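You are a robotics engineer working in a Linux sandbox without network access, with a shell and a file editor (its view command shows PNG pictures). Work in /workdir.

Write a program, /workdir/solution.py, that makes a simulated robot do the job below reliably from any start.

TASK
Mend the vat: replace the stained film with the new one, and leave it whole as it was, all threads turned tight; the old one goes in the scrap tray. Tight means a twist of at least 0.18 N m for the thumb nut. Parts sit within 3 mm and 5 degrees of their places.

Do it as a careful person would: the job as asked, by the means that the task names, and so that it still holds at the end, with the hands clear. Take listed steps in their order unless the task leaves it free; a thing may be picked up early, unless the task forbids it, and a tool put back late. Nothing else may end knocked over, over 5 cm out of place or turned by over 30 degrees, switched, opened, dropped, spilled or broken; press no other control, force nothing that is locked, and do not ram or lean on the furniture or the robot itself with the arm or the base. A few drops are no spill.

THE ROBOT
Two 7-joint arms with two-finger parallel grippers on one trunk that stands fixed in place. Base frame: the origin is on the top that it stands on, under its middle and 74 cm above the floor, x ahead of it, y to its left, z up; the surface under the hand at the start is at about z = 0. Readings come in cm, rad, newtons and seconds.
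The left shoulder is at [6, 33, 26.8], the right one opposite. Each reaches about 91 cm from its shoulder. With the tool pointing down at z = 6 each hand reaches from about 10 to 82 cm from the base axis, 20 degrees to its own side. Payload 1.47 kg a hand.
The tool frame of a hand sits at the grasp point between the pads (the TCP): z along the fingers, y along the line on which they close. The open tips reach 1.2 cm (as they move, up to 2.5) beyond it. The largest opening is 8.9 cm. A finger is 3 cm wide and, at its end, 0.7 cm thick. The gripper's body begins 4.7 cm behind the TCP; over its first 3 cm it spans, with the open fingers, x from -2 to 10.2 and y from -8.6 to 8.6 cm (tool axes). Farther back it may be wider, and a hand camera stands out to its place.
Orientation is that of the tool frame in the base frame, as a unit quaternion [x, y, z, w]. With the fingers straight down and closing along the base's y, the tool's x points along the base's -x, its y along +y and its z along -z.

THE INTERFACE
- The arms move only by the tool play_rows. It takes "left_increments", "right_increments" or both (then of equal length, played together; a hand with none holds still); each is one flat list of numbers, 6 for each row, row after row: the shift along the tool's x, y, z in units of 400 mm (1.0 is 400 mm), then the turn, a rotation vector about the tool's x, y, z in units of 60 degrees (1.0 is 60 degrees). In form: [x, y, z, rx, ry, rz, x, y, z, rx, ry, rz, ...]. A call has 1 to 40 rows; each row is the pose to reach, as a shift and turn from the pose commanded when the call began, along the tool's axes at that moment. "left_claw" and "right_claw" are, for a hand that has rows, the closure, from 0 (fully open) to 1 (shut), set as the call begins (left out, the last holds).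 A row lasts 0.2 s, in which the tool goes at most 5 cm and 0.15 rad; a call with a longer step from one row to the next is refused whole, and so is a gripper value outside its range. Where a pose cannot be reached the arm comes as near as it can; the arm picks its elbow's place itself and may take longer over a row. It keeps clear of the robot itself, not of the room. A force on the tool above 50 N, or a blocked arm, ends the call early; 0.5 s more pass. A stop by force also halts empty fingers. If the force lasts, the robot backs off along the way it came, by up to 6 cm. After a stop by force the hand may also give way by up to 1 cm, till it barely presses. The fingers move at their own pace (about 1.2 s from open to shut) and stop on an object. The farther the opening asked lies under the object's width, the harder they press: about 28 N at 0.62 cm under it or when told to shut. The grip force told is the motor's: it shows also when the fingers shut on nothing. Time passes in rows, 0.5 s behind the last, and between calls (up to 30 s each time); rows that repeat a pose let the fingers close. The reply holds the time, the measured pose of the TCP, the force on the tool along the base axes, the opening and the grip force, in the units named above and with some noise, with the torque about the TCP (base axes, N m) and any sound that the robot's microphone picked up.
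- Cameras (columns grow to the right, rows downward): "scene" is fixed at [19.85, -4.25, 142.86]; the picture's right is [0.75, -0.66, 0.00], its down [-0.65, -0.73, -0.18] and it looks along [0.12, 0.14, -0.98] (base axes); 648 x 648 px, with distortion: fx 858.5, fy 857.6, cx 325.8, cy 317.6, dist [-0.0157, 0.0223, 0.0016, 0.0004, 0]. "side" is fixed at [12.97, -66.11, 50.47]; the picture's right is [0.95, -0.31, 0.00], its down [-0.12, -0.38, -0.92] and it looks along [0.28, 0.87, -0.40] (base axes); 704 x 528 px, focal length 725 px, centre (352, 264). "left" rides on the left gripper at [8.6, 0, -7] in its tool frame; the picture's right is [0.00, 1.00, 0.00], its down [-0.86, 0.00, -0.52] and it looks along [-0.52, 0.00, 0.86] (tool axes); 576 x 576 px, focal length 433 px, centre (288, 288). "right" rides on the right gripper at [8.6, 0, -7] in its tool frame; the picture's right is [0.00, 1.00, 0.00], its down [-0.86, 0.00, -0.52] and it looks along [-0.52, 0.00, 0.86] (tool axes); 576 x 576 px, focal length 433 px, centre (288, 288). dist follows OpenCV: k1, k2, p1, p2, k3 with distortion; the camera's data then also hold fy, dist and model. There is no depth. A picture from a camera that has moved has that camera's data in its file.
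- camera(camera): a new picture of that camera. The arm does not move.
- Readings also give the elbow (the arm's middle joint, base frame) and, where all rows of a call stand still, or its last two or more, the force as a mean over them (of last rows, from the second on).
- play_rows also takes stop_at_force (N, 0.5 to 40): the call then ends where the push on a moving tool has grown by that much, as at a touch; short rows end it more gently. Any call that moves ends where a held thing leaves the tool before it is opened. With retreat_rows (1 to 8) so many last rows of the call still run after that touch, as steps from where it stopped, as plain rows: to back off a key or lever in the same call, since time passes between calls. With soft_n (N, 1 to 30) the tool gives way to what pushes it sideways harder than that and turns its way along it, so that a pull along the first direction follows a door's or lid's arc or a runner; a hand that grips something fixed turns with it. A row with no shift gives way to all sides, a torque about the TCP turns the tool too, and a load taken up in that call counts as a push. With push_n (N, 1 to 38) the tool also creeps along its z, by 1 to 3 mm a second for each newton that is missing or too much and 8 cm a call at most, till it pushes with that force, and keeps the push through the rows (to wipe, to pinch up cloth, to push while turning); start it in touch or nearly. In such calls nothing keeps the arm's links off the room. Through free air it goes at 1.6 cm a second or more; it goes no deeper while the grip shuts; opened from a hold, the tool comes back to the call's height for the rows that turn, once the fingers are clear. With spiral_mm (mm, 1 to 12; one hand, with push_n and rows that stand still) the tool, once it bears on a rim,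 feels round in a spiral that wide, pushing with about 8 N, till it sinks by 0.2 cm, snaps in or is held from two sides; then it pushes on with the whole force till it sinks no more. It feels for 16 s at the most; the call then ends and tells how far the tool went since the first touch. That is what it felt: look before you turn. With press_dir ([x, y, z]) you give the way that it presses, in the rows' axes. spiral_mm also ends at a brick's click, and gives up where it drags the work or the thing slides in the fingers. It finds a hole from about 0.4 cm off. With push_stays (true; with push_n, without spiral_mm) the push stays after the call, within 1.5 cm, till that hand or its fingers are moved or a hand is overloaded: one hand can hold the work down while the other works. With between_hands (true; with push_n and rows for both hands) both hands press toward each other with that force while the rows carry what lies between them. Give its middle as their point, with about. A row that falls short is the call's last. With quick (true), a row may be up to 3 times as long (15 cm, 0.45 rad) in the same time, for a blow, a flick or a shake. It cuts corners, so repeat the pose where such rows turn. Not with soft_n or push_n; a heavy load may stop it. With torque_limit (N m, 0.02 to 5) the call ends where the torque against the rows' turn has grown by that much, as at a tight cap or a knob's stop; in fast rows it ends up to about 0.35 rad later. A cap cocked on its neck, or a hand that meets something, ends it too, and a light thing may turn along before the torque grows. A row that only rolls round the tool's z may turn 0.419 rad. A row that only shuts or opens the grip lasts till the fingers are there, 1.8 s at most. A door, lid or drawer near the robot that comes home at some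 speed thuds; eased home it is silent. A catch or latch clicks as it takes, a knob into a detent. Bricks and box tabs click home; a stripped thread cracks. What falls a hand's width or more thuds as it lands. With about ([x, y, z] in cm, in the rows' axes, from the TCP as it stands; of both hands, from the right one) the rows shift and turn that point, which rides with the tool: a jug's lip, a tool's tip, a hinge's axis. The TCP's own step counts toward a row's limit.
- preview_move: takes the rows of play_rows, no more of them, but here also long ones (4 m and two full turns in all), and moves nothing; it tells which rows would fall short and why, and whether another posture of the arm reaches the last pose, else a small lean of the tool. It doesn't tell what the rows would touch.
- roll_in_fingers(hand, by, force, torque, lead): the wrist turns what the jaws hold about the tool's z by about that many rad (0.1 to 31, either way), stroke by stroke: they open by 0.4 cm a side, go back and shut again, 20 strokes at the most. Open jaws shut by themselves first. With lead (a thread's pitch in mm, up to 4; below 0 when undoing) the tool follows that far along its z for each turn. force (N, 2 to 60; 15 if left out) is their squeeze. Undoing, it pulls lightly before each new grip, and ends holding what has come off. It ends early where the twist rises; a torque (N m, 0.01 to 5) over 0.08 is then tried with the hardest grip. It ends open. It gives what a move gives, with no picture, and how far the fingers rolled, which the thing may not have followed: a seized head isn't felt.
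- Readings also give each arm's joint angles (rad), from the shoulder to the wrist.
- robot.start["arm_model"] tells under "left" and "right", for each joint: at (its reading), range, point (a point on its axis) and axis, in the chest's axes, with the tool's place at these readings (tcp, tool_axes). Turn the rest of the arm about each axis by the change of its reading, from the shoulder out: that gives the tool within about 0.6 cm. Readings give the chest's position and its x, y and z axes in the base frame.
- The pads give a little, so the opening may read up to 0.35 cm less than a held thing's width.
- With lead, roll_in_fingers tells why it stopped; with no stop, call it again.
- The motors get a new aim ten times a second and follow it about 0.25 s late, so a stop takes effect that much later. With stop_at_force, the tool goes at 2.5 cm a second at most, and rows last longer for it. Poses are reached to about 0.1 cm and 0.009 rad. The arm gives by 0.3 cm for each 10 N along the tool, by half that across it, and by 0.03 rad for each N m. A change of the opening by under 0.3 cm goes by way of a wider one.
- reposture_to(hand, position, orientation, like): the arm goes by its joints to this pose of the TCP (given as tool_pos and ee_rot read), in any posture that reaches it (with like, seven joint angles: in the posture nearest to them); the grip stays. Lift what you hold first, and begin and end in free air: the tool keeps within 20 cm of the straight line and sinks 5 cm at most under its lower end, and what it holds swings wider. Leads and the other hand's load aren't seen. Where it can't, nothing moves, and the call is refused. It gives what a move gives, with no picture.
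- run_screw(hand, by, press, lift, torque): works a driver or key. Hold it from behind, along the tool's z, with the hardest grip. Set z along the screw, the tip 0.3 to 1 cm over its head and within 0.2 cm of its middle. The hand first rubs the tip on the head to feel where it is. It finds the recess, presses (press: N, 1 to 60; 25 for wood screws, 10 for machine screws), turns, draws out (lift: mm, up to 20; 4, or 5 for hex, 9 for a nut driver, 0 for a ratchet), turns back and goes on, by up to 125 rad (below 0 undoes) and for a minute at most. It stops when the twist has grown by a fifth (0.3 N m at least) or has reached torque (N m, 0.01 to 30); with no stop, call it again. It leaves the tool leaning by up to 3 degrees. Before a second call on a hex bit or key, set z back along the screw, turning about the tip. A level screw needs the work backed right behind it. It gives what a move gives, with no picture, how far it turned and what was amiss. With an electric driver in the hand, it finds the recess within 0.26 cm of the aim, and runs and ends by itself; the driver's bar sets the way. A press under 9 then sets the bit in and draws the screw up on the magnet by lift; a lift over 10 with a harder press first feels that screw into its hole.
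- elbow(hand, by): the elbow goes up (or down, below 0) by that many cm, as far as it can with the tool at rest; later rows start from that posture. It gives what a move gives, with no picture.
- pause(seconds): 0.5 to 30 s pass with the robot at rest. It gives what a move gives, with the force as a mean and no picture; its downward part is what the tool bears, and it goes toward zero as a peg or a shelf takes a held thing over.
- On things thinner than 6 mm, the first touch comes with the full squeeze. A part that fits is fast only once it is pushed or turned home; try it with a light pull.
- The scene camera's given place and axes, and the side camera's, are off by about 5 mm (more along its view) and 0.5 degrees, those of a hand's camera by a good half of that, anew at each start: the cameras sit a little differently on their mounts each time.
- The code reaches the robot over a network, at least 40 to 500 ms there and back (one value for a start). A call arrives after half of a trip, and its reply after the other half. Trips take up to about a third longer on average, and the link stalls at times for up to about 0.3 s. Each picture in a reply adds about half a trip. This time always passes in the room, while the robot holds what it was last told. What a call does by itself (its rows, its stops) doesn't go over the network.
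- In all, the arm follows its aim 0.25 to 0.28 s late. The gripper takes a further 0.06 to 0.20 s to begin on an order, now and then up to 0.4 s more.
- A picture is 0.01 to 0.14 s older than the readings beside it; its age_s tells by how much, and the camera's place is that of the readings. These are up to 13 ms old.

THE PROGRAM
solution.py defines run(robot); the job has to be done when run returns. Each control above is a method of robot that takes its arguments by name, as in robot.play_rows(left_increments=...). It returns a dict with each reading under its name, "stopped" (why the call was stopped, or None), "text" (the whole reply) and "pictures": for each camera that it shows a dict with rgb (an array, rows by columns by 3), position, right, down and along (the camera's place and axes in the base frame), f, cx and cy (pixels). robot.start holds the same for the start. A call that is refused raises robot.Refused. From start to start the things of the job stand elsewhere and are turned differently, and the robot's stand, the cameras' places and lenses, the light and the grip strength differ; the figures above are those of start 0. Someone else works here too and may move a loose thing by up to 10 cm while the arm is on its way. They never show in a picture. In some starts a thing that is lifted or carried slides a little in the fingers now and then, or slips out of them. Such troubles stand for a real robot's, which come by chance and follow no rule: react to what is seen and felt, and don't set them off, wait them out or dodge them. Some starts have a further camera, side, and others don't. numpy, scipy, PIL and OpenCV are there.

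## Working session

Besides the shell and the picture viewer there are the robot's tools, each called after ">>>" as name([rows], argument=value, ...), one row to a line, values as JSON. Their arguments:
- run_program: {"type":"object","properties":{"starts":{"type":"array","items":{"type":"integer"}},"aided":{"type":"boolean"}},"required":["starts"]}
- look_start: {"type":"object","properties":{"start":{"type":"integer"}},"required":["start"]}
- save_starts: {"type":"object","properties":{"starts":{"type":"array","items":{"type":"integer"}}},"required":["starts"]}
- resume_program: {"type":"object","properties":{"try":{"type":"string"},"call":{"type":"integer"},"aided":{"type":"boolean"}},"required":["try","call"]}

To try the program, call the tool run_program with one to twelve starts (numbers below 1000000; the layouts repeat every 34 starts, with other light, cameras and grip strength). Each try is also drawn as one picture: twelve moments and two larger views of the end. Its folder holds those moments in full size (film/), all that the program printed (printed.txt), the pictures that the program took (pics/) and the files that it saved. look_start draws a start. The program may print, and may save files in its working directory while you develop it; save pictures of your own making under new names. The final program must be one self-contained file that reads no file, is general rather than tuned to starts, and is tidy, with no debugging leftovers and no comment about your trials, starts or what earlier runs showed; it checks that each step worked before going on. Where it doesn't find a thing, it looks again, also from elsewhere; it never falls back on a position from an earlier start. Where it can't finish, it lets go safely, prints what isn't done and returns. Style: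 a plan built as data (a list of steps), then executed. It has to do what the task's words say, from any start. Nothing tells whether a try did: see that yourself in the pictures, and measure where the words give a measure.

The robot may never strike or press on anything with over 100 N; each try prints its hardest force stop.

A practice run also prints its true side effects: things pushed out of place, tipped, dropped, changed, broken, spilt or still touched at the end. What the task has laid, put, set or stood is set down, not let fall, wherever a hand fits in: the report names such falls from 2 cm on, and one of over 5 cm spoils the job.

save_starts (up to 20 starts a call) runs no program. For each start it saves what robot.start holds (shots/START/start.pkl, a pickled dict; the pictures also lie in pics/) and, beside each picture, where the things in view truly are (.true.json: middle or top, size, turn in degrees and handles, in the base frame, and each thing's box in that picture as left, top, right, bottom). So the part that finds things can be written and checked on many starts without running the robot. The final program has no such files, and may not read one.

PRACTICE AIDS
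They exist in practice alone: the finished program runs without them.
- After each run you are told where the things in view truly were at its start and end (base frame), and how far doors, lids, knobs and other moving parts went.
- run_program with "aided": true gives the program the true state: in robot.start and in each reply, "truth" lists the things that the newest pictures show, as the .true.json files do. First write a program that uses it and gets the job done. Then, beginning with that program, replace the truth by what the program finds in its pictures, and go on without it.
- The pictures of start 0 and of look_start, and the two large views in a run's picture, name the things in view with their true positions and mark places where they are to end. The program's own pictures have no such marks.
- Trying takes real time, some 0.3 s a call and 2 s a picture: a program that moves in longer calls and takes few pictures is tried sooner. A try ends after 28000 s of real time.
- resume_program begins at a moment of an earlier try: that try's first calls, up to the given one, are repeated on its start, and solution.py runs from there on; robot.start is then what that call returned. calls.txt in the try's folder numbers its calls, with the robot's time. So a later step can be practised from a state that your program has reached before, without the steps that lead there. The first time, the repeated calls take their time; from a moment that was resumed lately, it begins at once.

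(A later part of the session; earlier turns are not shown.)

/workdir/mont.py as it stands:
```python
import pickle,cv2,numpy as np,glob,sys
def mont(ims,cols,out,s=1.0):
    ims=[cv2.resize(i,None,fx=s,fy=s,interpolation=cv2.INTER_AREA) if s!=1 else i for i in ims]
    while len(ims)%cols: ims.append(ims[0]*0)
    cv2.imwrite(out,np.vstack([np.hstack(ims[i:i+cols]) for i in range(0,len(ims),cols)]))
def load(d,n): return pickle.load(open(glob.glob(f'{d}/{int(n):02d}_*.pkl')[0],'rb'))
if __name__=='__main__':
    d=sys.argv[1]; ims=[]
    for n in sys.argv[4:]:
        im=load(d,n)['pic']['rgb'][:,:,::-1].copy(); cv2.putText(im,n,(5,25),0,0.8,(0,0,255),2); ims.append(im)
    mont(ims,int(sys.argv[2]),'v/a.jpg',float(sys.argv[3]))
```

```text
  [pic 2 right] foot 33.2 9.5 0.0 y-141 t0; new film 22.7 -16.1 0.0 y-10 t0; seal 33.2 9.5 1.8 y-141 t0; wall 33.2 9.5 2.7 y-141 t0; nut 40.2 15.2 3.6 y-141 t0; nut 26.2 3.8 3.6 y-141 t0; stained film 33.2 9.5 0.9 y-141 t0; scrap tray 34.6 34.5 0.0 y0 t0
      22.9 r play16  p [35.89, -32.92, 35.83] psi 0.22 tilt 11.14 F [-0.8, -0.2, 0.4] T [0.0, -0.01, 0.0] op 8.87/0 J [0.4, -0.8, -0.3, 2.4, -0.2, 1.4, 0.3]  ["right joints allow a turn about the tool's z of: [4.538, -4.538]"]
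  [pic 3 right] foot 33.2 9.5 0.0 y-141 t0; new film 22.7 -16.1 0.0 y-10 t0; seal 33.2 9.5 1.8 y-141 t0; wall 33.2 9.5 2.7 y-141 t0; nut 40.2 15.2 3.6 y-141 t0; nut 26.2 3.8 3.6 y-141 t0; stained film 33.2 9.5 0.9 y-141 t0; scrap tray 34.6 34.5 0.0 y0 t0

start 26: the program ran to its end; ended at 26 s after 10 calls; force stops 0; side effects: none; picture: runs/010_start26/film.png
truly, at the start (base frame, cm): vat foot middle [17.2, -10.6, 2.5], turned -16.0 degrees; new film middle [37.9, -10.1, 0.5], turned 22.0 degrees; seal frame middle [17.2, -10.6, 2.2], turned -16.0 degrees; vat wall middle [17.2, -10.6, 4.0], turned -16.0 degrees; thumb nut middle [8.6, -8.1, 5.3], turned -16.0 degrees; thumb nut middle [25.9, -13.1, 5.3], turned -16.0 degrees; stained film middle [17.2, -10.6, 1.4], turned -16.0 degrees; scrap tray top [38.6, 13.7, 0.4], turned -84.0 degrees; radar scanner middle [39.4, -34.5, 0.8], turned -93.0 degrees; life raft middle [33.1, -35.5, 1.1], turned -92.0 degrees; scrap tray middle [38.6, 13.7, 1.3], turned -84.0 degrees; smoke stack middle [33.1, -42.5, 2.0], turned -81.0 degrees; vat leaflet middle [61.3, 1.7, 13.3], turned -92.0 degrees; deckhouse middle [47.1, -43.0, 1.7], turned -91.0 degrees; crane jib middle [39.7, -42.7, 1.2], turned -92.0 degrees; towing post middle [25.6, -35.5, 1.4], turned -86.0 degrees
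truly, at the end (base frame, cm): vat foot middle [17.2, -10.6, 2.5], turned -16.0 degrees; new film middle [37.9, -10.1, 0.5], turned 22.0 degrees; seal frame middle [17.2, -10.6, 2.2], turned -16.0 degrees; vat wall middle [17.2, -10.6, 4.0], turned -16.0 degrees; thumb nut middle [8.6, -8.1, 5.3], turned -16.0 degrees; thumb nut middle [25.9, -13.1, 5.3], turned -16.0 degrees; stained film middle [17.2, -10.6, 1.4], turned -16.0 degrees; scrap tray top [38.6, 13.7, 0.4], turned -84.0 degrees; life raft middle [33.1, -35.5, 1.1], turned -92.0 degrees; radar scanner middle [39.4, -34.5, 0.8], turned -93.0 degrees; smoke stack middle [33.1, -42.5, 2.0], turned -81.0 degrees; towing post middle [25.6, -35.5, 1.4], turned -86.0 degrees; crane jib middle [39.7, -42.7, 1.2], turned -92.0 degrees; deckhouse middle [47.1, -43.0, 1.7], turned -91.0 degrees; bollard middle [25.6, -42.5, 1.0], turned -102.0 degrees; anchor windlass middle [33.1, -49.5, 1.2], turned -89.0 degrees
1.0 -1.0 [ 6.02 33.    0.  ] [  6.02 -33.     0.  ]
       5.4 l play23  p [36.34, 28.34, 34.41] psi -33.97 tilt 9.51 F [-0.2, -0.1, 0.5] T [-0.01, 0.0, -0.02] op 8.90/0 J [0.1, -0.7, 0.0, 2.4, 0.1, 1.4, -0.5]  ["left joints allow a turn about the tool's z of: [4.014, -4.887]"]
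       7.5 l play6  p [35.91, 33.0, 35.61] psi 0.00 tilt 11.48 F [0.8, -0.2, 0.2] T [-0.02, -0.01, 0.0] op 8.90/0 J [-0.1, -0.8, 0.1, 2.4, 0.1, 1.4, -0.1]  ["left joints allow a turn about the tool's z of: [4.538, -4.538]"]
  [pic 1 left] foot 17.2 -10.6 0.0 y-16 t0; new film 37.9 -10.1 0.0 y22 t0; seal 17.2 -10.6 1.8 y-16 t0; wall 17.2 -10.6 2.7 y-16 t0; nut 8.6 -8.1 3.6 y-16 t0; nut 25.9 -13.1 3.6 y-16 t0; stained film 17.2 -10.6 0.9 y-16 t0
      10.9 l play11  p [21.9, 52.11, 30.23] psi 57.23 tilt 0.11 F [0.5, -0.2, 0.2] T [-0.02, 0.0, 0.02] op 8.90/0 J [-0.6, -0.8, -0.2, 2.5, -0.1, 1.5, 0.3]  ["left joints allow a turn about the tool's z of: [4.887, -4.363]"]
      16.2 r play23  p [37.68, -13.01, 32.47] psi 79.27 tilt 6.27 F [0.5, 0.7, -0.3] T [0.0, 0.0, 0.02] op 8.89/0 J [0.9, -0.4, -0.3, 2.2, -0.1, 1.3, -0.8]  ["right joints allow a turn about the tool's z of: [4.887, -3.316]"]
      20.5 r play18  p [35.89, -0.04, 35.67] psi -0.11 tilt 11.36 F [-0.5, -0.1, -0.4] T [0.0, 0.0, -0.01] op 8.89/0 J [0.7, -0.2, 0.1, 1.9, -0.1, 1.3, 0.9]  ["right joints allow a turn about the tool's z of: [2.094, -4.014]"]
  [pic 2 right] foot 17.2 -10.6 0.0 y-16 t0; new film 37.9 -10.1 0.0 y22 t0; seal 17.2 -10.6 1.8 y-16 t0; wall 17.2 -10.6 2.7 y-16 t0; nut 8.6 -8.1 3.6 y-16 t0; nut 25.9 -13.1 3.6 y-16 t0; stained film 17.2 -10.6 0.9 y-16 t0; scrap tray 38.6 13.7 0.0 y-84 t0
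      24.9 r play16  p [35.67, -32.94, 35.6] psi 0.04 tilt 11.71 F [-0.4, -0.2, 0.4] T [-0.01, -0.01, 0.02] op 8.89/0 J [0.6, -0.9, -0.3, 2.4, -0.3, 1.4, 0.3]  ["right joints allow a turn about the tool's z of: [4.538, -4.538]"]
  [pic 3 right] foot 17.2 -10.6 0.0 y-16 t0; new film 37.9 -10.1 0.0 y22 t0; seal 17.2 -10.6 1.8 y-16 t0; wall 17.2 -10.6 2.7 y-16 t0; nut 8.6 -8.1 3.6 y-16 t0; nut 25.9 -13.1 3.6 y-16 t0; stained film 17.2 -10.6 0.9 y-16 t0

start 31: the program crashed; ended at 11 s after 5 calls; force stops 0; side effects: none; picture: runs/010_start31/film.png
truly, at the start (base frame, cm): vat foot middle [16.5, -13.0, 2.5], turned -36.0 degrees; new film middle [36.6, -40.6, 0.5], turned 11.0 degrees; seal frame middle [16.5, -13.0, 2.2], turned -36.0 degrees; vat wall middle [16.5, -13.0, 4.0], turned -36.0 degrees; thumb nut middle [9.3, -7.7, 5.3], turned -36.0 degrees; thumb nut middle [23.8, -18.4, 5.3], turned -36.0 degrees; stained film middle [16.5, -13.0, 1.4], turned -36.0 degrees; scrap tray top [34.6, 14.5, 0.4], turned 0.0 degrees; crane post middle [25.6, -69.5, 2.2], turned -101.0 degrees; scrap tray middle [34.6, 14.5, 1.3], turned 0.0 degrees; bollard middle [25.6, -62.5, 1.0], turned -102.0 degrees; smoke stack middle [33.1, -62.5, 2.0], turned -81.0 degrees; anchor windlass middle [33.1, -69.5, 1.2], turned -89.0 degrees; towing post middle [25.6, -55.5, 1.4], turned -86.0 degrees; mast middle [39.6, -71.5, 2.6], turned -88.0 degrees; life raft middle [33.1, -55.5, 1.1], turned -92.0 degrees
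truly, at the end (base frame, cm): vat foot middle [16.5, -13.0, 2.5], turned -36.0 degrees; new film middle [36.6, -40.6, 0.5], turned 11.0 degrees; seal frame middle [16.5, -13.0, 2.2], turned -36.0 degrees; vat wall middle [16.5, -13.0, 4.0], turned -36.0 degrees; thumb nut middle [9.3, -7.7, 5.3], turned -36.0 degrees; thumb nut middle [23.8, -18.4, 5.3], turned -36.0 degrees; stained film middle [16.5, -13.0, 1.4], turned -36.0 degrees; scrap tray top [34.6, 14.5, 0.4], turned 0.0 degrees; crane post middle [25.6, -69.5, 2.2], turned -101.0 degrees; bollard middle [25.6, -62.5, 1.0], turned -102.0 degrees; smoke stack middle [33.1, -62.5, 2.0], turned -81.0 degrees; anchor windlass middle [33.1, -69.5, 1.2], turned -89.0 degrees; towing post middle [25.6, -55.5, 1.4], turned -86.0 degrees; mast middle [39.6, -71.5, 2.6], turned -88.0 degrees; life raft middle [33.1, -55.5, 1.1], turned -92.0 degrees; crane jib middle [39.7, -62.7, 1.2], turned -92.0 degrees
9/0 J [-0.1, -0.7, 0.2, 2.4, 0.2, 1.3, -0.7]  ["left joints allow a turn about the tool's z of: [3.84, -4.887]"]
       7.5 l play7  p [35.81, 33.06, 35.54] psi 0.14 tilt 11.37 F [-0.2, 0.2, -0.6] T [0.02, 0.01, 0.0] op 8.89/0 J [-0.3, -0.8, 0.2, 2.4, 0.2, 1.4, -0.2]  ["left joints allow a turn about the tool's z of: [4.538, -4.538]"]
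  [pic 1 left] foot 16.5 -13.0 0.0 y-36 t0; new film 36.6 -40.6 0.0 y11 t0; seal 16.5 -13.0 1.8 y-36 t0; wall 16.5 -13.0 2.7 y-36 t0; nut 9.3 -7.7 3.6 y-36 t0; nut 23.8 -18.4 3.6 y-36 t0; stained film 16.5 -13.0 0.9 y-36 t0
      10.8 l play11  p [21.99, 51.99, 30.04] psi 57.13 tilt 0.23 F [0.4, 0.2, 0.5] T [-0.03, -0.03, -0.07] op 8.89/0 J [-0.8, -0.8, -0.0, 2.5, -0.0, 1.5, 0.2]  ["left joints allow a turn about the tool's z of: [4.887, -4.363]"]
Traceback (most recent call last):
  File "solution.py", line 487, in call
    self.readings.update(getattr(self.robot, control)(**arguments))
                         ~~~~~~~~~~~~~~~~~~~~~~~~~~~~^^^^^^^^^^^^^
Refused: row 6 steps farther than a row can; nothing moved

The above exception was the direct cause of the following exception:

Traceback (most recent call last):
  File "solution.py", line 577, in run
    go(R, vp(0)); R.look(); go(R, vp(-33)); R.look()
    ~~^^^^^^^^^^
  File "solution.py", line 573, in go
    h.follow(ps)
    ~~~~~~~~^^^^
  File "solution.py", line 510, in follow
    stopped = self.play(poses + poses[-1:], opening)
  File "solution.py", line 502, in play
    stopped = self.rows(rows_for(origin, part), opening, **options)
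  File "solution.py", line 495, in rows
    return self.call("play_rows", **{f"{self.name}_increments": increments}, **options)
           ~~~~~~~~~^^^^^^^^^^^^^^^^^^^^^^^^^^^^^^^^^^^^^^^^^^^^^^^^^^^^^^^^^^^^^^^^^^^
  File "solution.py", line 553, in _dcall
    s = _call(self, control, **a); r = self.readings; n = self.name; T = self.pose
  File "solution.py", line 489, in call
    raise Trouble(f"{control} was refused: {refusal}") from refusal
<run_path>.Trouble: play_rows was refused: row 6 steps farther than a row can; nothing moved

start 33: the program ran to its end; ended at 24 s after 10 calls; force stops 0; side effects: none; picture: runs/010_start33/film.png
truly, at the start (base frame, cm): vat foot middle [15.6, -10.6, 2.5], turned -119.0 degrees; new film middle [24.0, -32.1, 0.5], turned -8.0 degrees; seal frame middle [15.6, -10.6, 2.2], turned -119.0 degrees; vat wall middle [15.6, -10.6, 4.0], turned -119.0 degrees; thumb nut middle [19.9, -2.7, 5.3], turned -119.0 degrees; thumb nut middle [11.3, -18.5, 5.3], turned -119.0 degrees; stained film middle [15.6, -10.6, 1.4], turned -119.0 degrees; scrap tray top [34.6, 14.5, 0.4], turned 0.0 degrees; vat leaflet middle [55.6, -19.8, 13.3], turned -94.0 degrees; scrap tray middle [34.6, 14.5, 1.3], turned 0.0 degrees; radar scanner middle [39.4, -54.5, 0.8], turned -93.0 degrees; life raft middle [33.1, -55.5, 1.1], turned -92.0 degrees; towing post middle [25.6, -55.5, 1.4], turned -86.0 degrees
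truly, at the end (base frame, cm): vat foot middle [15.6, -10.6, 2.5], turned -119.0 degrees; new film middle [24.0, -32.1, 0.5], turned -8.0 degrees; seal frame middle [15.6, -10.6, 2.2], turned -119.0 degrees; vat wall middle [15.6, -10.6, 4.0], turned -119.0 degrees; thumb nut middle [19.9, -2.7, 5.3], turned -119.0 degrees; thumb nut middle [11.3, -18.5, 5.3], turned -119.0 degrees; stained film middle [15.6, -10.6, 1.4], turned -119.0 degrees; scrap tray top [34.6, 14.5, 0.4], turned 0.0 degrees; battery pack middle [18.8, 52.0, 1.1], turned -101.0 degrees; vent cap middle [28.3, 52.0, 1.3], turned -90.0 degrees; charcoal cartridge middle [36.8, 58.0, 2.9], turned -90.0 degrees; vat leaflet middle [55.6, -19.8, 13.3], turned -94.0 degrees; filter chassis middle [26.8, 73.0, 1.1], turned -90.0 degrees; radar scanner middle [39.4, -54.5, 0.8], turned -93.0 degrees; life raft middle [33.1, -55.5, 1.1], turned -92.0 degrees; towing post middle [25.6, -55.5, 1.4], turned -86.0 degrees
1.0 -1.0 [ 6.   33.01  0.  ] [  6.   -32.99   0.  ]
       5.2 l play23  p [36.55, 27.94, 35.2] psi -34.43 tilt 9.58 F [-0.7, -1.1, 0.9] T [0.03, 0.0, 0.0] op 8.89/0 J [-0.0, -0.7, 0.1, 2.3, 0.1, 1.4, -0.6]  ["left joints allow a turn about the tool's z of: [4.014, -4.887]"]
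       7.0 l play6  p [36.06, 33.04, 35.66] psi -0.33 tilt 11.48 F [0.3, -0.5, -0.1] T [0.02, 0.01, -0.04] op 8.89/0 J [-0.2, -0.8, 0.1, 2.4, 0.1, 1.4, -0.1]  ["left joints allow a turn about the tool's z of: [4.538, -4.538]"]
  [pic 1 left] foot 15.6 -10.6 0.0 y-119 t0; new film 24.0 -32.1 0.0 y-8 t0; seal 15.6 -10.6 1.8 y-119 t0; wall 15.6 -10.6 2.7 y-119 t0; nut 19.9 -2.7 3.6 y-119 t0; nut 11.3 -18.5 3.6 y-119 t0; stained film 15.6 -10.6 0.9 y-119 t0; scrap tray 34.6 14.5 0.0 y0 t0
      10.1 l play11  p [21.72, 51.75, 29.93] psi 57.64 tilt 0.16 F [-0.1, 0.6, -0.5] T [0.03, 0.04, 0.01] op 8.89/0 J [-0.7, -0.8, -0.1, 2.5, -0.1, 1.5, 0.2]  ["left joints allow a turn about the tool's z of: [4.887, -4.363]"]
      15.3 r play23  p [35.95, -11.82, 35.03] psi 77.80 tilt 6.61 F [-0.2, -0.1, -0.7] T [0.05, 0.0, 0.0] op 8.86/0 J [1.0, -0.5, -0.3, 2.1, -0.1, 1.4, -0.7]  ["right joints allow a turn about the tool's z of: [4.014, -3.491]"]
      19.4 r play17  p [36.05, 0.1, 35.61] psi 0.09 tilt 11.59 F [0.1, 0.1, -1.0] T [0.0, 0.0, 0.02] op 8.86/0 J [0.8, -0.2, 0.1, 1.9, -0.1, 1.3, 0.9]  ["right joints allow a turn about the tool's z of: [2.094, -4.014]"]
  [pic 2 right] foot 15.6 -10.6 0.0 y-119 t0; new film 24.0 -32.1 0.0 y-8 t0; seal 15.6 -10.6 1.8 y-119 t0; wall 15.6 -10.6 2.7 y-119 t0; nut 19.9 -2.7 3.6 y-119 t0; nut 11.3 -18.5 3.6 y-119 t0; stained film 15.6 -10.6 0.9 y-119 t0; scrap tray 34.6 14.5 0.0 y0 t0
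      23.4 r play16  p [35.69, -33.14, 35.68] psi -0.18 tilt 11.37 F [0.0, 0.3, 0.2] T [0.01, -0.02, -0.03] op 8.86/0 J [0.6, -0.9, -0.4, 2.4, -0.3, 1.4, 0.3]  ["right joints allow a turn about the tool's z of: [4.538, -4.538]"]
  [pic 3 right] foot 15.6 -10.6 0.0 y-119 t0; new film 24.0 -32.1 0.0 y-8 t0; seal 15.6 -10.6 1.8 y-119 t0; wall 15.6 -10.6 2.7 y-119 t0; nut 19.9 -2.7 3.6 y-119 t0; nut 11.3 -18.5 3.6 y-119 t0; stained film 15.6 -10.6 0.9 y-119 t0
```

```bash
cd /workdir; python3 - <<'E'
import pickle,cv2,numpy as np
from mont import mont,load
ims=[]
for s in (0,8,13,26,4,21):
    for n in (1,2,3):
        ims.append(load(f'runs/010_start{s}',n)['pic']['rgb'][:,:,::-1].copy())
mont(ims,6,'v/a.jpg',0.5)
E
```

```text
(no output)
```

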